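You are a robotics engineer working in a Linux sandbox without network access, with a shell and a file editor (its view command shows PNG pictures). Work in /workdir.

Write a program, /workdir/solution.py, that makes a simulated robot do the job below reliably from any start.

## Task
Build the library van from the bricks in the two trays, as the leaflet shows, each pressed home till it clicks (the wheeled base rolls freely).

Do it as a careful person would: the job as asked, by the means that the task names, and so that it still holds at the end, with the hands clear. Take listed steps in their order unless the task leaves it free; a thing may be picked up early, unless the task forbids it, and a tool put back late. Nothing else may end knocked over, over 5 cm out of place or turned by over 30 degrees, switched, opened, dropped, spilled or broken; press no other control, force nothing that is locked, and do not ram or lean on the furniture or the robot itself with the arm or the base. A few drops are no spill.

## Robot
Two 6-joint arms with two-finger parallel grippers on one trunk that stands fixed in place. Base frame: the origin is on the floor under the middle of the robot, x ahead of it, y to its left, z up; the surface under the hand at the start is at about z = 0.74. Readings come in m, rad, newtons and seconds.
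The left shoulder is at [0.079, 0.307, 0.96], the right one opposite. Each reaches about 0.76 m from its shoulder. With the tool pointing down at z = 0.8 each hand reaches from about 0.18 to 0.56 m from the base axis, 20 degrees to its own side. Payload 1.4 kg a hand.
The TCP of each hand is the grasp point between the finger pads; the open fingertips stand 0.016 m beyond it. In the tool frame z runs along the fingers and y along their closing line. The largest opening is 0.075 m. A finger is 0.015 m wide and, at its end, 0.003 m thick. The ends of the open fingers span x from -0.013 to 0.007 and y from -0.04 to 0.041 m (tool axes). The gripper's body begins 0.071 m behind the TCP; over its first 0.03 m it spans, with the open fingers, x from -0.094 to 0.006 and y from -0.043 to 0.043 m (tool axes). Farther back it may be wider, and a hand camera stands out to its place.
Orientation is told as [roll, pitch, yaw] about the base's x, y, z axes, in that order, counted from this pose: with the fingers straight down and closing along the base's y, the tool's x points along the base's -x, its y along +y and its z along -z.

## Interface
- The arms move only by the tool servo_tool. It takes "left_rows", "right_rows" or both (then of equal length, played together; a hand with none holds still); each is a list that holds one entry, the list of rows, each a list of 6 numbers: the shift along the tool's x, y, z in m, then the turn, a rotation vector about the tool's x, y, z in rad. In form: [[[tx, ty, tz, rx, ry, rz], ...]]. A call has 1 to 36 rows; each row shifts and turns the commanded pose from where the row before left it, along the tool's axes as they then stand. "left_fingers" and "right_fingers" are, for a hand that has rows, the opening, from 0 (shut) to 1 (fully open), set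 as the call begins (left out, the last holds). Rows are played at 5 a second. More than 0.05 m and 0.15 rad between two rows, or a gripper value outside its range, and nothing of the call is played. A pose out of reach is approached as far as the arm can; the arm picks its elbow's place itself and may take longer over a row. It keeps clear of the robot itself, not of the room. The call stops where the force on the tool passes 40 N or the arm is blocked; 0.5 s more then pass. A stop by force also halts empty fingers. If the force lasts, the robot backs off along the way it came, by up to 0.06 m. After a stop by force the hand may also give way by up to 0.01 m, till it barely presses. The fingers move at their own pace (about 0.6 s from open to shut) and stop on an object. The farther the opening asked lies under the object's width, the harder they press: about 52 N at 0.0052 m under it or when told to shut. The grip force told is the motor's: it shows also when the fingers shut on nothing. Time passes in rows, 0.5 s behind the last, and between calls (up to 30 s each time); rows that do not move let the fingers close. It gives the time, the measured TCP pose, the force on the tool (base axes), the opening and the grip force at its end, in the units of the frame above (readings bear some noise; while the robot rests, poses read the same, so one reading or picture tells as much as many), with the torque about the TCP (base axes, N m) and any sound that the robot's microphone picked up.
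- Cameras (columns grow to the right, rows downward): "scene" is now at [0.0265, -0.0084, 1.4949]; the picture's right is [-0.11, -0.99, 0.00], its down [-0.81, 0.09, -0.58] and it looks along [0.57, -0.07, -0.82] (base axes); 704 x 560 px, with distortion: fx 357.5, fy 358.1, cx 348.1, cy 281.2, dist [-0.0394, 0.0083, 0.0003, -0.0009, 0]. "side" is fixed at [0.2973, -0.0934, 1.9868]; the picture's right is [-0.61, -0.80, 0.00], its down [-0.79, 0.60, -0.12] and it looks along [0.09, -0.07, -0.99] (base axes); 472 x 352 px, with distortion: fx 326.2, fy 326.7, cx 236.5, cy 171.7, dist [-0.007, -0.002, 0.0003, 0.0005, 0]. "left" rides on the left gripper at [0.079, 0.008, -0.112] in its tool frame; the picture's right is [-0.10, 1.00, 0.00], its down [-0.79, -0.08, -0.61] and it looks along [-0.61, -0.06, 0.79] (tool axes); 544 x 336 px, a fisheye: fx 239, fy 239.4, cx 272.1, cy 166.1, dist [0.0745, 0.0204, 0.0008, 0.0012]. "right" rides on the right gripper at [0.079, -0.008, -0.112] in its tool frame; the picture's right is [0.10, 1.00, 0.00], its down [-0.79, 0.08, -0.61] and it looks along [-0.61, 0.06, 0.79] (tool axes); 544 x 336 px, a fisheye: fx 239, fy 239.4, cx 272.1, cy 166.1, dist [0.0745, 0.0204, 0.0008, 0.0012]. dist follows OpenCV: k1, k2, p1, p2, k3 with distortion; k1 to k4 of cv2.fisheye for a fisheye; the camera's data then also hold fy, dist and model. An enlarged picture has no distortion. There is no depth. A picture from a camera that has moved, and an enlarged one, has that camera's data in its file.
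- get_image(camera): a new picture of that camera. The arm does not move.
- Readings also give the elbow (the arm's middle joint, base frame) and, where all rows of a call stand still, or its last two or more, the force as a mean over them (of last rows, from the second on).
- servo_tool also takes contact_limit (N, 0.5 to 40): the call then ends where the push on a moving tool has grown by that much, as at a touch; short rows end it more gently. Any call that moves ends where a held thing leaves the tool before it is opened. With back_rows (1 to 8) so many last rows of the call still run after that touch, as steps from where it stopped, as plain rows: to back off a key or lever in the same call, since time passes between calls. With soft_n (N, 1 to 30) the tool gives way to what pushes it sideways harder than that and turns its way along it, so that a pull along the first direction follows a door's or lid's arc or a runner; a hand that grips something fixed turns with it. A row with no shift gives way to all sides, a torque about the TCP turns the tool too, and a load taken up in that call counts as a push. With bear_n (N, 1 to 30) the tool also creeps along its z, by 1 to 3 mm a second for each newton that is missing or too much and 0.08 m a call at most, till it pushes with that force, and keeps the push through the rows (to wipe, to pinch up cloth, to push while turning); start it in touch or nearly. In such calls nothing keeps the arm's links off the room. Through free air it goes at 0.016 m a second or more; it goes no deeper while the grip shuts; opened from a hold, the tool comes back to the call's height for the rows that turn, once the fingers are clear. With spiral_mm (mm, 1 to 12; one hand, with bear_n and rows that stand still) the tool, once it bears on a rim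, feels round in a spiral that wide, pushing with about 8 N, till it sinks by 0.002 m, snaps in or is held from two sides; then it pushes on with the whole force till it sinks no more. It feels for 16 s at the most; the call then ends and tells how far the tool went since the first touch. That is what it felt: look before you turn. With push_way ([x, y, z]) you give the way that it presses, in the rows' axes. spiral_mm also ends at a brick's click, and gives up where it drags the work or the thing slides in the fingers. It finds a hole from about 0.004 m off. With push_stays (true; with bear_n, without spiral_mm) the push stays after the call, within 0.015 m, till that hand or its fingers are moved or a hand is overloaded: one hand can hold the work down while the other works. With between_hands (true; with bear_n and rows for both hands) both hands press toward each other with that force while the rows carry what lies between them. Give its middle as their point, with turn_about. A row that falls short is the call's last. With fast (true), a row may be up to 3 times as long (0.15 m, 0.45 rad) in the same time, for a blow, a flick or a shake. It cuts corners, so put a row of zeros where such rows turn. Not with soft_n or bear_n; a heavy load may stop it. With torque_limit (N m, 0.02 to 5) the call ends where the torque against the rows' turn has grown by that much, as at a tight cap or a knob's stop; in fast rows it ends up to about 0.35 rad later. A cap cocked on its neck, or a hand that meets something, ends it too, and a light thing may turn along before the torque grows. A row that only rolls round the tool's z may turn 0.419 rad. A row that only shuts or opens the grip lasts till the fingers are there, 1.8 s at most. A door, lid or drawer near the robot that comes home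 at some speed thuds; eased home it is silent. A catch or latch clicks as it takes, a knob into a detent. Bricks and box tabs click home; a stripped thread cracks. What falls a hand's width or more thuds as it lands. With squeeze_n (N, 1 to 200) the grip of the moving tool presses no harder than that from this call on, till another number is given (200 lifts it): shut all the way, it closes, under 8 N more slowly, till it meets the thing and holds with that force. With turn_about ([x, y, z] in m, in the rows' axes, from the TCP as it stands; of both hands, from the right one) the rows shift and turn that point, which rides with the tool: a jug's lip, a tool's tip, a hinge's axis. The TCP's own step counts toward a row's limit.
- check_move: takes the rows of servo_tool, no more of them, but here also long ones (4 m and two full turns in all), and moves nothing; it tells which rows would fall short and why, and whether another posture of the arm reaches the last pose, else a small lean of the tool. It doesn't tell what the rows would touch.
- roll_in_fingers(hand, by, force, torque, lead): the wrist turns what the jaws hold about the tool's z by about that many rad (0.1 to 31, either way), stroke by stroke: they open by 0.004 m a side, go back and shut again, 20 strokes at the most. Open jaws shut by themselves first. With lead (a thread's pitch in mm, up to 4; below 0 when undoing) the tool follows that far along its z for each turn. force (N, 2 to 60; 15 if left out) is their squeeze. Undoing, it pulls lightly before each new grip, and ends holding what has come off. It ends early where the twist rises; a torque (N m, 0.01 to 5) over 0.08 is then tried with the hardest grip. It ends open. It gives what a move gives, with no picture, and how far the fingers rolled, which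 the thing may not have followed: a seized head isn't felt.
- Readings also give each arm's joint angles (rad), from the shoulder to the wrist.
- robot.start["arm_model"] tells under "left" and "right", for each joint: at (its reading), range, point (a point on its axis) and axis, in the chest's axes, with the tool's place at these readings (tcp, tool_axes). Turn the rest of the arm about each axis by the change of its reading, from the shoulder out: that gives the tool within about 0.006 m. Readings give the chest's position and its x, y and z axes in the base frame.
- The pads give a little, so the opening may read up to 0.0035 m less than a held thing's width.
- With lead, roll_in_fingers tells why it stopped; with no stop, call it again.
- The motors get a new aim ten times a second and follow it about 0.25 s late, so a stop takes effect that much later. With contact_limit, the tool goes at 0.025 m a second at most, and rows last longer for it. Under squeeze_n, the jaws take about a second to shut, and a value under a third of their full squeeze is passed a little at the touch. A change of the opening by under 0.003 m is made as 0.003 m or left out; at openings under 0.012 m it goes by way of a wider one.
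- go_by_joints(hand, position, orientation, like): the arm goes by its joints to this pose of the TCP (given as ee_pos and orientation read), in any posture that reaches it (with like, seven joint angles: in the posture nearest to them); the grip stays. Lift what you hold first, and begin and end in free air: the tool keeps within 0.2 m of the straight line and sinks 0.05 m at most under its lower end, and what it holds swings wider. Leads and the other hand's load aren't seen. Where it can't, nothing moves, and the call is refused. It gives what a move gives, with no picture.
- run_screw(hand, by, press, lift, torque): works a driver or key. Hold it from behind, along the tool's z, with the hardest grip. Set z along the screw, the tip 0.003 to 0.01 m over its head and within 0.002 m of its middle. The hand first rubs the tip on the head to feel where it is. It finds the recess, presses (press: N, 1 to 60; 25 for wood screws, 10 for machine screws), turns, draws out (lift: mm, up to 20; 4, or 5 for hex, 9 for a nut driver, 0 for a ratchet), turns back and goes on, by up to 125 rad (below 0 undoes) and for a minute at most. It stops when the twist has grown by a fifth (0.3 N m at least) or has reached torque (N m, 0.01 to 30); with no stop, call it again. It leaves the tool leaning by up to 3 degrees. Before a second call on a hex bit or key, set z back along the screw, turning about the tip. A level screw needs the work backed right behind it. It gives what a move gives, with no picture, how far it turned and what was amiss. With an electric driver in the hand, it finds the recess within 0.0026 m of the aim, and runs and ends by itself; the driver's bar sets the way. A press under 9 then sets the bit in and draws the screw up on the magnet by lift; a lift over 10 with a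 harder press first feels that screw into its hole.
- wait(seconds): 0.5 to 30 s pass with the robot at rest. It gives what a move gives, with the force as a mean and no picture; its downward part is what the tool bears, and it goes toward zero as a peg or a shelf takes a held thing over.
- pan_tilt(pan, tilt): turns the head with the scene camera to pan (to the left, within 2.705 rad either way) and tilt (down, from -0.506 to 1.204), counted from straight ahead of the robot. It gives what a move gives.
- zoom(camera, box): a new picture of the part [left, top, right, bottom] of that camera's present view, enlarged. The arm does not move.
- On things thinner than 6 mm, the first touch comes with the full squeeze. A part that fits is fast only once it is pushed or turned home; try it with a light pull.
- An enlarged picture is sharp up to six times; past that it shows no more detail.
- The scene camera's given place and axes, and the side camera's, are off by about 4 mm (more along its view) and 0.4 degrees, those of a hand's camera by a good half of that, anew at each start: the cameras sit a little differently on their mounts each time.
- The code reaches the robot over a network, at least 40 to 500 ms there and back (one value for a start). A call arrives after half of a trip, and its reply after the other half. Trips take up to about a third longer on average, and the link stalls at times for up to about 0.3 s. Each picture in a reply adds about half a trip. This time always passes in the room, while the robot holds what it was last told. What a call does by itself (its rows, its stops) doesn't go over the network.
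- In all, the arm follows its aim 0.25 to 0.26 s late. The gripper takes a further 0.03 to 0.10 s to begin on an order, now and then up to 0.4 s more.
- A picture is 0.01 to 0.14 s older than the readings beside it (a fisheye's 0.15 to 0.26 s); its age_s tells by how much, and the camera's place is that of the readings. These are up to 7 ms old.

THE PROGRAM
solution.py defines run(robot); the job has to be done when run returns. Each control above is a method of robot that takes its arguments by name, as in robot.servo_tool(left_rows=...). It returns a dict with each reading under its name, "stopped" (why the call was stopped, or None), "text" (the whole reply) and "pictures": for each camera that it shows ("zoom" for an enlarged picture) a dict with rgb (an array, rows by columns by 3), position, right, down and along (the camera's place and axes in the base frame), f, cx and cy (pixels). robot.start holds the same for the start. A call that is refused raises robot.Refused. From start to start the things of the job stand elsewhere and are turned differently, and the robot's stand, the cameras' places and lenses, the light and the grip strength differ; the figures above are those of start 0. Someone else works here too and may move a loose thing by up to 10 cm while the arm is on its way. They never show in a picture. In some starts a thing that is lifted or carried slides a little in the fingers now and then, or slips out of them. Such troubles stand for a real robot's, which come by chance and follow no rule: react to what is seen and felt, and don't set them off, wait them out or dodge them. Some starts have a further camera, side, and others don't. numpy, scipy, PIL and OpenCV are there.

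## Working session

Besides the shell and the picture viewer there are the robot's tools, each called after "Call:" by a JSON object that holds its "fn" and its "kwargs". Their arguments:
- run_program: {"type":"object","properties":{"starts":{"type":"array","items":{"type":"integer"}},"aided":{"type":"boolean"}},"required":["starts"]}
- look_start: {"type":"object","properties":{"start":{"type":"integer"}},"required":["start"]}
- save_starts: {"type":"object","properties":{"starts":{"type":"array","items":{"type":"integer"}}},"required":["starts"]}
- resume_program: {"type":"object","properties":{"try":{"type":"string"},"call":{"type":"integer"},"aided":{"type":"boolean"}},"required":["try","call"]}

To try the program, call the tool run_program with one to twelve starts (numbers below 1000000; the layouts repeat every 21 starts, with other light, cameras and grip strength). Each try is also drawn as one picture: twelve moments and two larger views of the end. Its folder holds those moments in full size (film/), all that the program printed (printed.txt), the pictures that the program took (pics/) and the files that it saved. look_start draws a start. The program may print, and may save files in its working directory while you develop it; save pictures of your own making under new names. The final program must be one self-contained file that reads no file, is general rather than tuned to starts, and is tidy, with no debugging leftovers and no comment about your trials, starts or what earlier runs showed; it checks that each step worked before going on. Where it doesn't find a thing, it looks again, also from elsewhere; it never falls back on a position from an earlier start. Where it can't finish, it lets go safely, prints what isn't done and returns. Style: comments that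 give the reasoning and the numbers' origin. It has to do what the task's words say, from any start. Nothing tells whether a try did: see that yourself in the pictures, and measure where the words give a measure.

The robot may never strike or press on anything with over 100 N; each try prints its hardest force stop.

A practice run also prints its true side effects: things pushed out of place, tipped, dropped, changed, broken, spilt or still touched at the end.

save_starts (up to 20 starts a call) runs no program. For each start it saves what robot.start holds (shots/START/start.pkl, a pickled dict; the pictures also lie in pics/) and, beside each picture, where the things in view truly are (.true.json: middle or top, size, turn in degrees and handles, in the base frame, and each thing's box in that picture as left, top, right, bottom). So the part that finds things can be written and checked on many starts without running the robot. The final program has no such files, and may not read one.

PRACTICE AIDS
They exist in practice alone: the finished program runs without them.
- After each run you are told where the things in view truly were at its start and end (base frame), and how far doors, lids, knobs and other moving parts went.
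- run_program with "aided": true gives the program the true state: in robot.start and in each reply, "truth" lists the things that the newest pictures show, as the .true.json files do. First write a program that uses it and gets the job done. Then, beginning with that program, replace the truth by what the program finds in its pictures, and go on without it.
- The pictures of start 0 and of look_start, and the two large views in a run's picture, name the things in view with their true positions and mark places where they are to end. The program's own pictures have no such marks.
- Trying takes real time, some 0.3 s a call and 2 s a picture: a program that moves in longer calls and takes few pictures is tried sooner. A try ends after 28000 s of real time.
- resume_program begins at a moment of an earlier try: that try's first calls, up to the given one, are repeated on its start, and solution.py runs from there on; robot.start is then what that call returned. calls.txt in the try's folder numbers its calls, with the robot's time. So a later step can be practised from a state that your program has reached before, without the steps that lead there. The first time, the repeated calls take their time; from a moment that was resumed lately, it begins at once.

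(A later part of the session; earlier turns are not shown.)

```bash
cd /workdir && cat src/40_arm.py src/45_hand.py
```

```text
# ---------------------------------------------------------------------------
# Arms
# ---------------------------------------------------------------------------

FINGERS_DOWN = np.diag([-1.0, 1.0, -1.0])
JOINTS = [0, 1, 3, 4, 5, 6]         # the third of the seven readings is no joint
SHOULDER, WRIST = 1, [3, 4, 5]      # among those six

# The joints' figures (rad) come from moving each one slowly to and fro.
PRE_SLIDING = 2.5e-3    # travel over which a joint's friction builds up
RUN_UP = 0.018          # travel after which it slides steadily, and so stops where it is meant to
BACKLASH = np.array([3.7, 1.5, 0.3, 0.8, 2.0, 1.5]) * 1e-3      # half the play of each gear
# N m per rad, from how far the command has to lead for a given force.
STIFFNESS = np.array([80.0, 80.0, 80.0, 10.0, 10.0, 10.0])

# check_move shows where the arm would meet the robot itself: when it swings inward
# or folds its elbow past these angles, and when the camera, the back of the
# gripper or the fingertips (tool's axes) come too near the trunk's upper corner.
INMOST_SWING, TIGHTEST_ELBOW = 1.26, 2.61
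OUTERMOST = np.array([(0.1, 0, -0.11, 1), (-0.09, 0, -0.07, 1), (0, 0, FINGERTIP, 1)]).T
TRUNK, TRUNK_MARGIN = np.array([[0.16], [0.4], [0.76]]), 0.067


class Trouble(Exception):
    """A step did not work out."""


class Rethink(Trouble):
    """A closer look has shown that a plan won't do; all is still where it is thought to be."""


class Linkage:
    """Forward and inverse kinematics from the robot's arm model."""

    def __init__(self, start, hand):
        model = start["arm_model"][hand]
        chest = np.array(start["chest position"]).round(2)
        self.at = np.array(model["at"])[JOINTS]
        self.limits = np.array(model["range"])[JOINTS]
        self.points = np.array(model["point"])[JOINTS] + chest
        self.axes = np.array([unit(model["axis"][joint]) for joint in JOINTS])
        self.tool = axes_pose(model["tool_axes"], np.array(model["tcp"]) + chest)
        # The last two axes cross in the wrist point, which lies in the plane of
        # the three parallel joints.
        self.wrist = self.points[4] + self.axes[4] * (self.axes[4] @ (self.points[5] - self.points[4]))
        self.wrist_in_tool = apply(inverse(self.tool), self.wrist)
        self.outward = np.cross(self.axes[1], (0, 0, 1))
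        self.upper = self.in_plane(self.points[2] - self.points[1])
        self.fore = self.in_plane(self.points[3] - self.points[2])
        self.straight = self.at[2] - np.angle(self.fore / self.upper)
        self.limits[0, 1], self.limits[2] = INMOST_SWING, (self.straight + 0.05, TIGHTEST_ELBOW)

    def in_plane(self, vector):
        """A vector of the arm's plane as a complex number whose angle grows with the joints'."""
        return vector[..., 2] + 1j * (vector @ self.outward)

    def stages(self, joints):
        """How these joint angles (one set or many) move each link, from the trunk to the tool."""
        frames = [np.eye(4)]
        for axis, point, angle in zip(self.axes, self.points, np.moveaxis(joints - self.at, -1, 0)):
            rotation = turns(axis, angle)
            frames.append(frames[-1] @ pose(rotation, point - rotation @ point))
        return frames

    def forward(self, joints):
        return self.stages(joints)[-1] @ self.tool

    def chain(self, joints):
        """The tool's pose, and each joint's axis and a point on it."""
        *frames, last = self.stages(joints)
        return (last @ self.tool, np.array([frame[:3, :3] @ axis for frame, axis in zip(frames, self.axes)]),
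                np.array([apply(frame, point) for frame, point in zip(frames, self.points)]))

    def jacobian(self, joints, in_tool):
        """Speed of a point that rides on the tool (rows 0-2) and its turn (rows 3-5) per joint."""
        tool, axes, points = self.chain(joints)
        return np.vstack([np.cross(axes, apply(tool, in_tool) - points).T, axes.T])

    def solve(self, tools):
        """Joint angles (elbow up, unlimited) for one pose or many; too far ones get a straight elbow."""
        origin, pitch_axis, rotations = self.points[0], self.axes[1], tools[..., :3, :3]
        wrist = rotations @ self.wrist_in_tool + tools[..., :3, 3] - origin
        swing = wrap(np.arctan2(wrist[..., 1], wrist[..., 0]) - math.atan2(self.outward[1], self.outward[0]))
        back = turns((0, 0, 1), -swing)
        change = back @ rotations @ self.tool[:3, :3].T
        roll_axis = change @ self.axes[5]
        sense = np.sign(np.cross(self.axes[4], self.axes[5]) @ pitch_axis)
        side = sense * (np.arcsin(np.clip(roll_axis @ pitch_axis, -1, 1)) - math.asin(self.axes[5] @ pitch_axis))
        sideways = turns(self.axes[4], side)
        pitch = np.angle(self.in_plane(roll_axis) / self.in_plane(sideways @ self.axes[5]))
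        pitched = turns(pitch_axis, pitch)
        rolled = np.swapaxes(pitched @ sideways, -1, -2) @ change @ self.axes[4]
        roll = np.arctan2(rolled @ np.cross(self.axes[5], self.axes[4]), rolled @ self.axes[4])
        span = self.in_plane((back @ wrist[..., None])[..., 0] + origin - self.points[1]
                             + pitched @ (self.points[3] - self.wrist))
        upper, fore = abs(self.upper), abs(self.fore)
        bend = np.arccos(np.clip((abs(span) ** 2 - upper ** 2 - fore ** 2) / (2 * upper * fore), -1, 1))
        shoulder = np.angle(span / (upper + fore * np.exp(1j * bend)) / self.upper)
        elbow = self.straight + bend - self.at[2]
        joints = self.at + np.stack([swing * self.axes[0][2], shoulder, elbow,
                                     pitch - shoulder - elbow, side, roll], -1)
        joints[..., [3, 5]] = wrap(joints[..., [3, 5]])
        return joints

    def slack(self, joints):
        """About how far (rad) the arm is from the end of a joint's range, from being stretched, or from the trunk."""
        ends = np.minimum(joints - self.limits[:, 0], self.limits[:, 1] - joints).min(-1)
        beyond = np.maximum(np.abs(self.forward(joints)[..., :3, :] @ OUTERMOST) - TRUNK, 0)
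        trunk = 4 * (np.linalg.norm(beyond, axis=-2).min(-1) - TRUNK_MARGIN)
        return np.min([ends, (joints[..., 2] - self.straight - 0.1) / 2, trunk], 0)

    def sway(self, joints):
        """How far the tool wanders by itself: an elbow that is bent by under 0.85 rad does not hold still."""
        return np.maximum(0, 0.85 - (joints[..., 2] - self.straight)) * 5 * MM

    def reach(self, point):
        """Level distance from the shoulder's upright axis."""
        return np.linalg.norm((point - self.points[0])[..., :2], axis=-1)

    def dead_band(self, joints):
        """How far a command leads a sliding joint: its friction, which grows with its load, over its stiffness."""
        tool = self.forward(joints)
        slant = np.linalg.norm(tool[:2, 2])
        return np.array([8.5, 5.5 + 44 * self.reach(tool[:3, 3]), 13.5 + 4 * slant,
                         12.8 + 9 * slant, 13.4, 11.5]) * 1e-3


class Arm:
    """One arm, driven joint by joint with the joints' friction and play allowed for."""

    def __init__(self, robot, hand, sounds):
        self.robot, self.name, self.sounds = robot, hand, sounds
        self.link = Linkage(robot.start, hand)
        self.motors = np.array(robot.start[hand + "_joint angles"])[JOINTS]
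        self.play = np.zeros(6)             # motor minus link
        self.aim = self.motors              # the commanded joint angles, as far as they are known
        self.read(robot.start)

    @property
    def joints(self):
        return self.motors - self.play

    def read(self, reply):
        motors = np.array(reply[self.name + "_joint angles"])[JOINTS]
        self.play = np.clip(self.play + motors - self.motors, -BACKLASH, BACKLASH)
        self.motors, self.stopped = motors, reply.get("stopped")
        self.force = np.array(reply[self.name + "_contact_force"])
        self.opening = reply[self.name + "_grip_width"]
        for sound in ("click", "pop"):
            self.sounds[sound] += str(reply.get("heard")).count(sound)
        if reply.get("heard"): note("HEARD", what=str(reply.get("heard")))

    def rows_to(self, aims):
        """Rows that lead the command through these joint angles."""
        rows, last = [], self.link.forward(self.aim)
        for aim in aims:
            step = twist_of(inverse(last) @ self.link.forward(aim))
            parts = math.ceil(max(np.linalg.norm(step[:3]) / 0.045, np.linalg.norm(step[3:]) / 0.135, 1e-6))
            for part in range(1, parts + 1):
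                tool = self.link.forward(self.aim + (aim - self.aim) * part / parts)
                rows.append([float(x) for x in twist_of(inverse(last) @ tool)])
                last = tool
            self.aim = np.array(aim)
        return rows

    def command(self, aims, fingers=None):
        """Play these commands. A stop leaves the command near the arm, and is a Trouble."""
        rows = self.rows_to(aims)
        options = {} if fingers is None else {self.name + "_fingers": float(np.clip(fingers / FULL_OPENING, 0, 1))}
        for first in range(0, len(rows), 36):
            try:
                self.read(self.robot.servo_tool(**{self.name + "_rows": [rows[first:first + 36]]}, **options))
            except self.robot.Refused as refusal:
                self.stopped = str(refusal)
            if self.stopped:
                self.aim = self.motors
                note("STOPPED", why=self.stopped)
                raise Trouble(f"the {self.name} arm was stopped: {self.stopped}")

    def set_fingers(self, opening):
        self.command([self.aim] * 4, opening)

    def follow(self, path, fingers=None, free=True):
        """Go through these joint angles, each command ahead by the joint's play and dead band.

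        At the end the commands fall back into the middle of their bands, where the joints stay put.
        """
        joints, play, lead = self.joints, self.play, self.aim - self.motors
        aims, run = [], np.zeros(6)
        for point in np.clip(path, *self.link.limits.T):
            step, band = point - joints, self.link.dead_band(point)
            lead = np.clip(lead + step / PRE_SLIDING * band, -band, band)
            play = np.clip(play + step / PRE_SLIDING * 2 * BACKLASH, -BACKLASH, BACKLASH)
            run = np.where(step * run < 0, 0, run) + step
            joints = point
            aims.append(point + play + lead)
        self.command(aims + [aims[-1]] * 2 + [joints + play], fingers)
        # Where a joint slid freely, its rest tells where the command truly was.
        slid = np.abs(run) > 0.7 * RUN_UP
        self.play = np.where(slid, play, self.play)
        miss = self.motors - (joints + play)
        if free:
            self.aim = self.aim + slid * miss * np.clip(np.abs(miss) / 0.016, 0.25, 1)

    def settle(self, goal, ways, fingers=None):
        """Bring joints to the goal with a run-up in the given ways (+1 or -1; 0 stays as it is)."""
        start = self.joints
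        goal = np.where(ways == 0, start, goal)
        back = goal - ways * np.maximum(RUN_UP, (goal - start) * ways)
        self.follow(joint_path(start, back) + [back] + list(np.linspace(back, goal, 5)[1:]), fingers)


def eased(count):
    """Shares of a way that starts and ends slowly."""
    return (1 - np.cos(np.linspace(0, math.pi, count + 1)[1:])) / 2


def joint_path(start, *stations):
    path = []
    for goal in stations:
        path += [start + (goal - start) * t for t in eased(int(np.abs(goal - start).max() / 0.1) + 2)]
        start = goal
    return path


class Hand(Arm):
    """An arm with its camera, which teaches it where it truly is.

    The errors are: offset and gain of each joint's reading, a shift and a turn of
    the whole arm, and a shift and a turn of the tool against the last joint.
    """

    ERROR_SPREAD = np.r_[[0.04] * 6, 0.01, 0.02, 0.02, 0.02, 0.01, 0.005,
                         0.015, 0.008, 0.008, 0.01, 0.02, 0.01, [0.001] * 3, [0.004] * 3]
    USUAL = np.array([0, 0.8, 1.3, 1.0, 1.57, 0])       # where the gains have no effect
    UNEXPLAINED = np.r_[[0.8 * MM] * 3, [0.3 * DEG] * 3]    # what this model leaves over in a look

    def __init__(self, robot, hand, sounds):
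        super().__init__(robot, hand, sounds)
        self.lens = robot.start["pictures"][hand]
        self.mount = inverse(self.link.forward(self.joints)) @ camera_pose(self.lens)
        self.sightings = []                 # the last ones of the van and of other parts, 20 of each
        self.set_errors(np.zeros(24))
        self.held = self.hold = None        # the part in the fingers and its pose in the tool's axes
        self.taken_at = None                # the tool's pose when it took that part
        self.hold_score = 0.0               # how well the last picture agreed with the hold

    def set_errors(self, errors):
        self.errors = errors
        self.offsets, self.gains = errors[:6], errors[6:12]
        self.footing = shift(*self.link.points[0]) @ pose_of(errors[12:18]) @ shift(*-self.link.points[0])
        self.flange = pose_of(errors[18:])

    def true_joints(self, joints):
        return joints + self.offsets + self.gains * (joints - self.USUAL)

    def tool_at(self, joints):
        return self.footing @ self.link.forward(self.true_joints(joints)) @ self.flange

    @property
    def tool(self):
        return self.tool_at(self.joints)

    def joints_for(self, tools):
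        """Joint readings that put the tool at this pose, or at each of these."""
        true = self.link.solve(inverse(self.footing) @ tools @ inverse(self.flange))
        return (true - self.offsets + self.gains * self.USUAL) / (1 + self.gains)

    def slack(self, tools):
        return self.link.slack(self.joints_for(tools))

    def learn(self, seen, of_van, expected, vagueness, key):
        """Take in that a thing lying flat near `expected` was seen at `seen`.

        vagueness: how far its x, y and yaw may be from the expected ones.
        Sightings with the same key are of one thing that has not moved.
        """
        others, alike = ([old for old in self.sightings if old[0] == group] for group in (not of_van, of_van))
        self.sightings = others + alike[-19:] + [(of_van, self.joints, inverse(self.tool) @ seen, expected, vagueness, key)]
        things = {}
        for *_, vagueness, key in self.sightings:
            things.setdefault(key, (24 + 3 * len(things), vagueness))
        spread = np.concatenate([self.ERROR_SPREAD] + [vagueness for _, vagueness in things.values()])
        values = np.r_[self.errors, np.zeros(3 * len(things))]
        for step in range(3):
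            normal, pull = np.diag(spread ** -2.0), -values / spread ** 2
            for _, joints, in_tool, expected, _, key in self.sightings:
                first = things[key][0]
                tool, axes, points = self.link.chain(self.true_joints(joints))
                tool = self.footing @ tool @ self.flange
                found, (x, y, yaw) = tool @ in_tool, values[first:first + 3]
                truth = shift(x, y) @ turned(expected, yaw)
                miss = np.r_[found[:3, 3] - truth[:3, 3], turn_vector(found[:3, :3] @ truth[:3, :3].T)]
                rates = np.zeros((6, len(values)))
                rates[:, :6] = np.vstack([np.cross(axes, found[:3, 3] - apply(self.footing, points)).T, axes.T])
                rates[:, 6:12] = rates[:, :6] * (joints - self.USUAL)
                for column, frame in ((12, shift(*self.link.points[0])), (18, tool)):
                    rates[:3, column:column + 3] = rates[3:, column + 3:column + 6] = frame[:3, :3]
                    rates[:3, column + 3:column + 6] = np.cross(frame[:3, :3].T, found[:3, 3] - frame[:3, 3]).T
                rates[[0, 1, 5], [first, first + 1, first + 2]] = -1
                weights = self.UNEXPLAINED ** -2.0
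                if step:    # a sighting that fits badly counts for less
                    weights = weights / (1 + (miss ** 2 @ weights) / 25)
                normal += rates.T @ (rates * weights[:, None])
                pull -= rates.T @ (weights * miss)
            values = values + np.linalg.solve(normal, pull)
            self.set_errors(values[:24])
        return self.tool @ in_tool

    def command(self, aims, fingers=None):
        super().command(aims, fingers)
        if self.held and self.opening < NOTHING_HELD:
            raise Trouble(f"the {self.held} is not in the fingers")

    def look(self, points, margin=0.0):
        """An enlarged picture that shows these points with a margin (m) around them."""
        camera = self.tool @ self.mount
        local = apply(inverse(camera), points)
        pixels = lens_pixels(self.lens, local)
        size = np.array(self.lens["rgb"].shape[1::-1])
        # 46 pixels make the sixfold enlargement, past which there is no more detail.
        half = np.ptp(pixels, axis=0).max() / 2 + margin * self.lens["f"] / np.linalg.norm(local.mean(0))
        half = np.clip(half, 46, 120)
        middle = np.clip((pixels.min(0) + pixels.max(0)) / 2, half, size - half)
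        box = [int(x) for x in np.r_[middle - half, middle + half]]
        return Picture(self.robot.zoom(camera=self.name, box=box)["pictures"]["zoom"], camera)

    def finger_screens(self):
        return make_fingers(self.opening).solids.moved(self.tool)

    def find_own_fingers(self):
        """Correct the camera's place on its mount by where it sees the open fingers."""
        fingers = make_fingers(self.opening)
        picture = self.look(apply(self.tool, fingers.edges[:, :3]), 5 * MM)
        guess = search(picture, fingers, [self.tool], 5 * MM)[0][1]
        fit = refine(picture, fingers, guess, [3 * MM] * 3 + [0.003] * 3, 2 * MM, prior=self.tool)
        if fit.score > 0.2:
            self.mount = inverse(fit.frame) @ picture.camera
        return fit

    def glide(self, tool, step=0.008, **options):
        """Go there in a straight line, as far as the arm reaches."""
        start = self.tool
        way, rotation = tool[:3, 3] - start[:3, 3], turn_vector(tool[:3, :3] @ start[:3, :3].T)
        count = int(max(np.linalg.norm(way) / step, np.linalg.norm(rotation) / 0.08)) + 2
        path = self.joints_for(np.array([pose(turn(rotation * t) @ start[:3, :3], start[:3, 3] + way * t)
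                                         for t in eased(count)]))
        self.follow(path, **options)

    def poise(self, tool, bound_for, fingers=None):
        """Settle at a pose, each joint coming from the side that it will go on from."""
        goal = self.joints_for(tool)
        if self.link.slack(goal) < 0:
            raise Rethink(f"the {self.name} arm does not reach that far")
        # A joint that has no part in it always comes from the same side, so that its play stays the same.
        ways = np.where(self.joints_for(bound_for) > goal - 0.002, 1, -1)
        self.settle(goal, ways, fingers)

    def touch(self, point, drop):
        """Lower a point that rides on the tool by the shoulder alone, so that it ends with a light push."""
        aim = self.aim.copy()
        lever = -self.link.jacobian(self.true_joints(self.joints), point)[2, SHOULDER]
        aim[SHOULDER] = self.motors[SHOULDER] + drop / lever + self.link.dead_band(self.joints)[SHOULDER] + 0.006
        self.command(list(np.linspace(self.aim, aim, 8)[1:]) + [aim])

    def presses(self, point, forces):
        """Push straight down with that point, by each of these forces in turn."""
        touching = self.aim.copy()
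        per_newton = -self.link.jacobian(self.true_joints(self.joints), point)[2] / STIFFNESS
        for force in forces:
            pushing = touching + force * per_newton
            with contextlib.suppress(Trouble):      # a part that snaps home can jolt the arm into a stop
                self.command(list(np.linspace(self.aim, pushing, 9)[1:]) + [pushing] * 4)
            note("  press", n=force, force=self.force)
            yield force
            if self.stopped:
                return

    def relax(self):
        """Take the push away. The joints spring back as it goes, so this takes two rounds."""
        for share in (0.8, 1):
            self.command(list(np.linspace(self.aim, self.aim + share * (self.motors - self.aim), 5)[1:]))
```

```bash
cd /workdir && cat src/50_plan.py src/60_work.py
```

```text
# ---------------------------------------------------------------------------
# Grips and free ways
# ---------------------------------------------------------------------------

def finger_points():
    sections = finger_sections(0, 1)
    return np.unique(np.vstack([face_points((a[i - 1], a[i], b[i], b[i - 1]), spacing * MM)
                                for a, b, spacing in zip(sections, sections[1:], (3.5, 5, 10, 14))
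                                for i in range(4)]).round(5), axis=0)


FINGER_POINTS = finger_points()
HOUSING_POINTS = np.vstack([box_points(box, 0.016) for box in HOUSING])


def gripper_points(opening):
    finger = FINGER_POINTS + (0, opening / 2, 0)
    return np.vstack([finger, finger * (1, -1, 1), HOUSING_POINTS])


class Obstacles:
    """What the gripper must not touch, apart from the level it stands over."""

    def __init__(self, solids):
        self.solids = solids
        self.lows = np.array([hull.min(0) for hull in solids.hulls]).reshape(-1, 3)
        self.highs = np.array([hull.max(0) for hull in solids.hulls]).reshape(-1, 3)

    def distance(self, points, far=0.03):
        """Each point's distance from the nearest obstacle, up to `far`."""
        nearest = np.full(len(points), far)
        for index in np.flatnonzero(((self.lows < points.max(0) + far) & (self.highs > points.min(0) - far)).all(1)):
            planes = self.solids.planes[index]
            nearest = np.minimum(nearest, (planes[:, :3] @ points.T + planes[:, 3:]).max(0))
        return nearest

    def room(self, tool, opening, level=TABLE):
        """The gripper's clearance. Its far end counts as nearer: a slight tilt moves that most."""
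        local = gripper_points(opening)
        points = apply(tool, local)
        allowance = np.clip(-local[:, 2], 0, 0.08) * 0.05
        above = np.where(local[:, 2] < 0, points[:, 2] - level, np.inf)
        return float((np.minimum(self.distance(points), above) - allowance).min())


def pointing(yaw, tilt=0.0, lean=0.0):
    """The tool's axes. At yaw 0 it closes along y and has its camera toward -x;
    tilt swings the fingers toward +x, lean toward +y."""
    return turn((0, 0, yaw)) @ turn((lean, 0, 0)) @ turn((0, -tilt, 0)) @ FINGERS_DOWN


def squared(hold, shape):
    """A part's pose in the tool's axes once the pads have pressed it flat and into their middle."""
    axis = np.abs(hold[1, :3]).argmax()
    rotation = turn_onto(hold[:3, axis] * np.sign(hold[1, axis]), (0, 1, 0))
    pivot = np.array([0, 0, FINGERTIP - 5 * MM])
    hold = shift(*pivot) @ pose(rotation) @ shift(*-pivot) @ hold
    return shift(y=-apply(hold, shape.middle)[1]) @ hold


class Grip:
    """A way to take a part: the tool's pose in the part's frame, and the width between the pads."""

    def __init__(self, tool, width, cost):
        self.tool, self.width, self.cost = tool, width, cost


def pad_field(kind, axis):
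    """Corners of the box whose faces the pads can take when they close along that axis of a part."""
    shape = SHAPES[kind]
    body = np.vstack(shape.bodies.hulls[:1] if kind == "base" else shape.bodies.hulls)
    if kind.startswith("slope"):    # by its toe, or by the high part of its sides
        return np.minimum(body, (1, 1, TOE_HEIGHT) if axis == 0 else (PITCH / 2, 1, 1))
    return body


@functools.lru_cache(maxsize=None)
def grips_for(kind, rest=0, tilts=(0, 15, -15, 25, 35, 45, 50), leans=(0, 10, -10, 18, -18),
              skews=(0, 15, -15, 25, -25), offsets=(0, 8, -8, 16, -16, 24, -24)):
    """Grips on two opposite upright faces, the cheapest first (angles in degrees, offsets in mm)."""
    shape, grips = SHAPES[kind], []
    lying = shape.set_on(0, shape.rests[rest])
    for quarter in range(0, 360, 15 if kind == "round 1x1" and abs(lying[2, 2]) > 0.9 else 90):
        facing = spin(z=quarter * DEG) @ lying      # now the pads close along y
        if abs(facing[1, 2]) > 0.01:
            continue
        axis = np.abs(facing[1, :2]).argmax()
        field = apply(facing, pad_field(kind, axis))
        (length, width, tall), top, middle = np.ptp(field, axis=0), field[:, 2].max(), field.min(0) + field.max(0)
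        facing = shift(*-middle[:2] / 2) @ facing
        for tilt, lean, skew, offset in itertools.product(tilts, leans, skews, offsets):
            cost = abs(tilt) / 30 + abs(lean) / 5 + abs(skew) / 7 + abs(offset) / 15
            cost += 2 * (kind.startswith("slope") and axis == 0)
            tilt, lean, skew, offset = tilt * DEG, lean * DEG, skew * DEG, offset * MM
            span = width / math.cos(skew) + min(length, 0.025) * abs(math.tan(skew))
            span = span * math.cos(lean) + min(tall, 0.015) * abs(math.sin(lean))
            if span > 0.0665 or abs(offset) > max(0, length / 2 - 4.5 * MM) or skew and kind == "round 1x1":
                continue
            # The tips go 9 mm down a brick's faces, which keeps them well over the studs
            # that it is set among; beside a plate they go down to what it lies on.
            lowest = FINGER_FRONT * abs(math.sin(tilt)) + (span / 2 + 8 * MM) * abs(math.sin(lean))
            depth = (18 if kind.startswith("window") and not rest else 13 if kind == "base" else 9) * MM
            rise = width / 2 * abs(math.tan(lean))      # of the upper finger over the middle
            height = max(lowest, top - depth - rise)
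            if top - height - rise * math.cos(lean) < (6 if lean else 2) * MM:
                continue
            # The pad's middle lies behind the tip, and a little away from the camera.
            under = min(top - height, depth)
            tip = (offset + under * (0.5 * math.tan(tilt) - 0.08),
                   (top - height - min(tall, under) / 2) * math.tan(lean), height)
            tool = inverse(facing) @ pose(pointing(skew, tilt, lean), tip) @ shift(z=-FINGERTIP)
            grips.append(Grip(tool, span, cost))
    return sorted(grips, key=lambda grip: grip.cost)


def upright_grips(kind):
    return grips_for(kind, 0, (0,), (0,), (0,), (0, 2.5, -2.5, 8, -8))


def rolling_grips(part):
    """The steeply tilted grips from which the tool, tilting the other way, brings the part's top upward."""
    grips = grips_for(part.kind, part.rest, (45, 40, 50, 35, -35, -40, -45), (0,), (0,))
    return [grip for grip in grips if rolled(part, grip, 90)[2, 2] > part.frame[2, 2] + 0.5]


def rolled(part, grip, angle):
    """The part's pose once the tool has swung that far (degrees) about its closing line, past the upright."""
    tool = part.frame @ grip.tool
    return tool @ spin(y=-np.sign(tool[2, 0]) * angle * DEG) @ inverse(grip.tool)


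# ---------------------------------------------------------------------------
# Handling single parts
# ---------------------------------------------------------------------------

PARKED = np.array([-0.5, -0.1, 1.62, 1.3, 1.57, 0])     # either arm; clear of the head's view
FIRST_LOOK, LAST_LOOK = 0.055, 0.026    # how far behind its grip the tool stands when it looks
WIDEST_LOOK = 0.04                      # a part that is farther from its place is left to the scene camera
LEAST_ROOM = 2.5 * MM                   # beside a finger: the arm stops within about 1.5 mm


class Bench:
    """The table with what is on it, and the two hands that work there."""

    def __init__(self, robot):
        self.robot = robot
        self.sounds = collections.Counter()     # a brick clicks as it latches, and pops if it comes loose again
        self.hands = [Hand(robot, name, self.sounds) for name in ("left", "right")]
        self.failures = []                      # (hand, tool's pose) of the grips that have gone wrong
        self.furniture, self.van, self.parts, self.mounted = None, None, [], []

    def obstacles(self, *ignored, loose=True):
        solids = self.furniture.solids
        for part in self.parts:
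            if part not in ignored and (loose or part is self.van):
                solids += (part.shape.solids if part is self.van else part.shape.box).moved(part.frame)
        return Obstacles(solids)

    @staticmethod
    def raised(hand, joints, height):
        """Joint angles that hold the tool as these do, but at least that high and, if need be, nearer."""
        tool = hand.tool_at(joints)
        inward = (hand.link.points[0] - tool[:3, 3]) * (1, 1, 0)
        tool = shift(z=max(0, TABLE + height - tool[2, 3])) @ tool
        lifted = hand.joints_for(np.array([shift(*inward * share) @ tool for share in np.arange(0, 0.5, 0.03)]))
        reached = hand.link.slack(lifted) > 0.01
        return lifted[reached.argmax()] if reached.any() else joints - (0, 2 * height, 0, 0, 0, 0)

    @staticmethod
    def way_room(hand, path, obstacles):
        room, load = np.inf, box_points(hand.held.shape.box.hulls[0], 0.008) if hand.held else None
        for joints in path:
            tool = hand.tool_at(joints)
            room = min(room, obstacles.room(tool, hand.opening if hand.held else FULL_OPENING),
                       tool[2, 3] - FINGERTIP - TABLE)
            if hand.held:
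                points = apply(tool @ hand.hold, load)
                room = min(room, obstacles.distance(points).min(), points[:, 2].min() - TABLE)
        return room

    def travel(self, hand, goal, fingers=None):
        """Go to these joint angles by the lowest of a few ways that keeps clear."""
        for other in self.hands:
            if other is not hand and np.abs(goal - PARKED).max() > 0.05:
                self.park(other)
        start, obstacles = hand.joints, self.obstacles(hand.held)
        enough = min(0.018, 0.8 * self.way_room(hand, [start, goal], obstacles))
        routes = [[]] + [[self.raised(hand, start, height), self.raised(hand, goal, height)]
                         for height in (0.09, 0.12, 0.16, 0.2)]
        routes.append([routes[-1][0], np.r_[(start[0] + goal[0]) / 2, PARKED[1:5], (start[5] + goal[5]) / 2],
                       routes[-1][1]])
        ways = []
        for stations in routes:
            path = joint_path(start, *stations, goal)
            fine = np.linspace(np.array([start] + path[:-1]), np.array(path), 3)[1:].reshape(-1, 6)
            ways.append((self.way_room(hand, fine, obstacles), path))
            if ways[-1][0] >= enough:
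                break
        room, path = max(ways, key=lambda way: way[0])
        note("travel", hand=hand.name, route=len(ways), room=room * 1e3)
        hand.follow(path, fingers)

    def park(self, hand):
        if np.abs(hand.joints - PARKED).max() > 0.05:
            if self.furniture is None:
                hand.follow(joint_path(hand.joints, PARKED))
            else:
                self.travel(hand, PARKED)

    def screens(self, hand, target):
        """All that may hide the target from the hand's camera."""
        solids = hand.finger_screens()
        for part in self.parts:
            if part not in (target, hand.held) and np.linalg.norm(part.middle - target.middle) < 0.13:
                solids += part.shape.bodies.moved(part.frame)
        if hand.held not in (None, target):
            solids += hand.held.shape.solids.moved(hand.tool @ hand.hold)
        return solids

    def locate(self, hand, part, reach):
        """Find a part near its last place in a close-up, and note where it is."""
        rough = len(hand.sightings) < 2     # the hand's errors are still unknown
        reach = max(reach, 0.025 * rough)
        picture = hand.look(apply(part.frame, part.shape.corners), reach)
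        screens = self.screens(hand, part)
        spread = [0.01] * 3 + [0.1] * 3 if rough or part.perched else lying_spread(0.005, 0.005, 0.02, 0.1)
        fit = fit_near(picture, part.shape, part.frame, reach, spread, screens)
        if part is self.van:
            fit = in_right_row(picture, part.shape, fit, spread, screens)
        elif reach > 8 * MM and fit.score < 0.42:
            # A fair fit scores more. The part may have been turned or, less likely, lie on another side.
            others = [refine(picture, part.shape, other.frame, spread, 1.2 * MM, screens)
                      for other in self.matches_in(picture, part, part.middle, part.bottom, screens)[:3]]
            fit = max([fit] + [other for other in others if other.score > 0.33],
                      key=lambda fit: evidence_of(fit) * (2 if part.shape.rest_at(fit.frame) == part.rest else 1))
        note("locate", hand=hand.name, part=str(part), score=fit.score, miss=inverse(part.frame) @ fit.frame,
             picture=picture, shapes=[(part.shape, fit.frame)], screens=screens, keep=(part.colour, part.kind, part.frame, reach, rough, screens.hulls, len(self.mounted)))
        if fit.score < (0.2 if part is self.van else 0.25) or not self.has_colour(picture, part, fit.frame, screens):
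            if reach < WIDEST_LOOK:
                part.seen_as = None
                return self.locate(hand, part, WIDEST_LOOK)
            if part is not self.van:
                self.parts.remove(part)
            raise Trouble(f"the {part} is not where it was")
        if np.abs(fit.frame - part.frame)[:3, :3].max() > 0.3:
            part.frame, part.seen_as = fit.frame, None
            raise Rethink(f"the {part} lies otherwise than was thought")
        if part.perched:
            part.frame = fit.frame
            return None
        moved = np.linalg.norm((fit.frame - part.frame)[:2, 3]) > (0.03 if rough else 0.012)
        if part.seen_as is None or moved:
            vagueness = (0.03 if moved else 5 * MM,) * 2 + (1.0,)
            part.seen_as = (self.furniture.settled(part.shape, part.frame), vagueness, object())
        part.frame = hand.learn(fit.frame, part is self.van, *part.seen_as)
        return None

    @staticmethod
    def colour_in(picture, colour):
        return colour_mask(colour, *hue_saturation_value(picture.smooth, np.percentile(picture.smooth, 80)), True)

    def has_colour(self, picture, part, frame, screens):
        """Whether what lies there has the part's colour; the one-by-two bricks differ in nothing else."""
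        if part.colour not in HUES:
            return True
        inside = silhouette(picture, part.shape.bodies.moved(frame))
        return (inside & (self.colour_in(picture, part.colour) | silhouette(picture, screens))).sum() > inside.sum() / 3

    def matches_in(self, picture, part, point, height, screens):
        """How the part may lie, on any side, near a point on that level; the likeliest first."""
        pixel = picture.project(np.r_[point[:2], height + 0.01])[0]
        matches = matches_near(picture, self.colour_in(picture, part.colour), part.on_each_side(),
                               pixel, 0.025, lambda _: height, screens)
        return sorted((match for match in matches if not match.overlaps(self.van)), key=lambda match: -match.evidence)

    @staticmethod
    def opening_for(tool, width, obstacles):
        """The opening that leaves the fingers most room on both sides, and that room."""
        best = (-1, 0)
        for gap in (7 * MM, 4.5 * MM, 3 * MM):
            opening = min(FULL_OPENING, width + 2 * gap)
            room = obstacles.room(tool, opening)
            if room > 0:
                room = min(room, *(obstacles.room(tool @ shift(z=-back), opening) for back in (0.02, 0.045)))
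            best = max(best, (min(room, (opening - width) / 2), opening))
            if room > gap:
                break
        return best[::-1]

    def pick(self, hand, part, grip):
        note("PICK", hand=hand.name, part=str(part), cost=grip.cost, reach=float(hand.link.reach(part.middle)))
        self.travel(hand, hand.joints_for(part.frame @ grip.tool @ shift(z=-FIRST_LOOK)), FULL_OPENING)
        self.locate(hand, part, 0.015)
        opening, room = self.opening_for(part.frame @ grip.tool, grip.width, self.obstacles(part))
        self.failures.append((hand, part.frame @ grip.tool))
        if room < LEAST_ROOM - MM or hand.slack(part.frame @ grip.tool) < 0.03:
            raise Rethink(f"the {part} has to be taken in another way")
        for attempt in range(6):
            tool = part.frame @ grip.tool
            hand.poise(tool @ shift(z=-LAST_LOOK), tool, opening)
            self.locate(hand, part, 5 * MM)
            miss = twist_of(inverse(part.frame @ grip.tool) @ hand.tool)
            note("  above", miss=pose_of(miss), room=room * 1e3)
            if np.abs(miss[:2]).max() < (1.2 + 0.3 * attempt) * MM:
                break
        # Down along the tool, with the joints that have no part in that left alone.
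        tool = part.frame @ grip.tool
        low = apply(tool, (0, 0, FINGERTIP))[2] < part.bottom + 3 * MM
        hand.glide(hand.tool @ shift(z=MM * low - miss[2]), step=0.006, free=not low)
        for attempt in range(4):
            miss = (inverse(tool) @ hand.tool)[:3, 3]
            note("  at grip", miss=inverse(tool) @ hand.tool, force=hand.force)
            if (np.abs(miss) < np.array([3, 4, 2.5]) * MM + 0.7 * attempt * MM).all():
                break
            hand.glide(tool, step=0.002, free=not low)
        else:
            raise Trouble(f"the {hand.name} hand does not get to the {part}")
        hand.set_fingers(0)
        note("  shut", miss=inverse(tool) @ hand.tool, force=hand.force, opening=hand.opening)
        if hand.opening < NOTHING_HELD:
            raise Trouble(f"the fingers missed the {part}")
        hold, part.seen_as = inverse(hand.tool) @ part.frame, None
        hand.held, hand.hold, hand.taken_at = part, squared(hold, part.shape), hand.tool
        up = shift(z=0.03) @ hand.tool
        hand.glide(up if hand.slack(up) > 0.01 else hand.tool @ shift(z=-0.04))
        self.check_hold(hand, hold)
        self.failures.pop()

    @staticmethod
    def fit_held(hand, picture, screens, *other_holds):
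        """Search for the part in the fingers. Between the pads it can only slide and tip."""
        shape, tool = hand.held.shape, hand.tool
        middle = apply(hand.hold, shape.middle)
        sight = unit((middle - hand.mount[:3, 3]) * (1, 0, 1))
        tipped = [shift(*middle + sight * depth * MM) @ spin(y=tip * DEG) @ shift(*-middle) @ hand.hold
                  for depth in (-10, -5, 0, 5, 10) for tip in (-20, -10, 0, 10, 20)]
        # Seen from the side, a brick looks much the same when it is tipped, so what is expected counts for more.
        guesses = [(1.15, tool @ hold) for hold in (hand.hold, *other_holds)] + [
            (1, match) for _, match in search(picture, shape, list(tool @ tipped), 0.012, screens, lying=False)[:4]]
        spread = [0.004] * 3 + [0.06] * 3
        _, fit = max(((weight, refine(picture, shape, guess, spread, 3 * MM, screens)) for weight, guess in guesses),
                     key=lambda pair: pair[0] * pair[1].score * pair[1].count)
        return refine(picture, shape, fit.frame, spread, 1.2 * MM, screens)

    def check_hold(self, hand, *other_holds):
        """See how the part sits in the fingers."""
        part = hand.held
        part.frame = hand.tool @ hand.hold
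        picture, screens = hand.look(apply(part.frame, part.shape.corners), 8 * MM), self.screens(hand, part)
        fit = self.fit_held(hand, picture, screens, *other_holds)
        note("hold", score=fit.score, miss=inverse(hand.tool @ hand.hold) @ fit.frame, picture=picture, opening=hand.opening,
             shapes=[(part.shape, fit.frame)], screens=screens, hold=hand.hold, keep=(part.kind, hand.tool))
        if fit.score < 0.2:
            raise Trouble(f"the {part} does not sit in the fingers as it should")
        hand.hold, hand.hold_score = inverse(hand.tool) @ fit.frame, fit.score

    def landing(self, hand, frame, planned):
        """The tool's pose that gives the held part that pose, though it may have slid or tipped since the plan
        was made. Without room for that, the part is set down as it hangs."""
        shape, tool = hand.held.shape, frame @ inverse(hand.hold)
        if hand.slack(tool) > 0.02 and self.obstacles(hand.held).room(tool, hand.opening) > MM:
            return tool
        return shape.set_on(apply(frame, shape.corners)[:, 2].min(), planned @ hand.hold) @ inverse(hand.hold)

    def put_down(self, hand, frame, planned):
        part, tool = hand.held, self.landing(hand, frame, planned)
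        note("PUT", hand=hand.name, part=str(part), at=frame)
        above = shift(z=0.025) @ tool
        self.travel(hand, hand.joints_for(above if hand.slack(above) > 0 else tool @ shift(z=-0.035)))
        with contextlib.suppress(Trouble):      # what can't be made out is set down by feel
            self.check_hold(hand)
        tool = self.landing(hand, frame, planned)
        # The aim lies 3 mm under the surface, as the height is only known that well.
        hand.glide(shift(z=-3 * MM) @ tool, step=0.005, free=False)
        note("  down", miss=inverse(tool) @ hand.tool, force=hand.force)
        part.frame = self.furniture.settled(part.shape, hand.tool @ hand.hold)
        self.let_go(hand, self.opening_for(hand.tool, hand.opening, self.obstacles(part))[0])
        self.locate(hand, part, 9 * MM)

    @staticmethod
    def let_go(hand, opening):
        hand.held = None
        hand.set_fingers(opening)
        hand.glide(hand.tool @ shift(z=-0.045))
```

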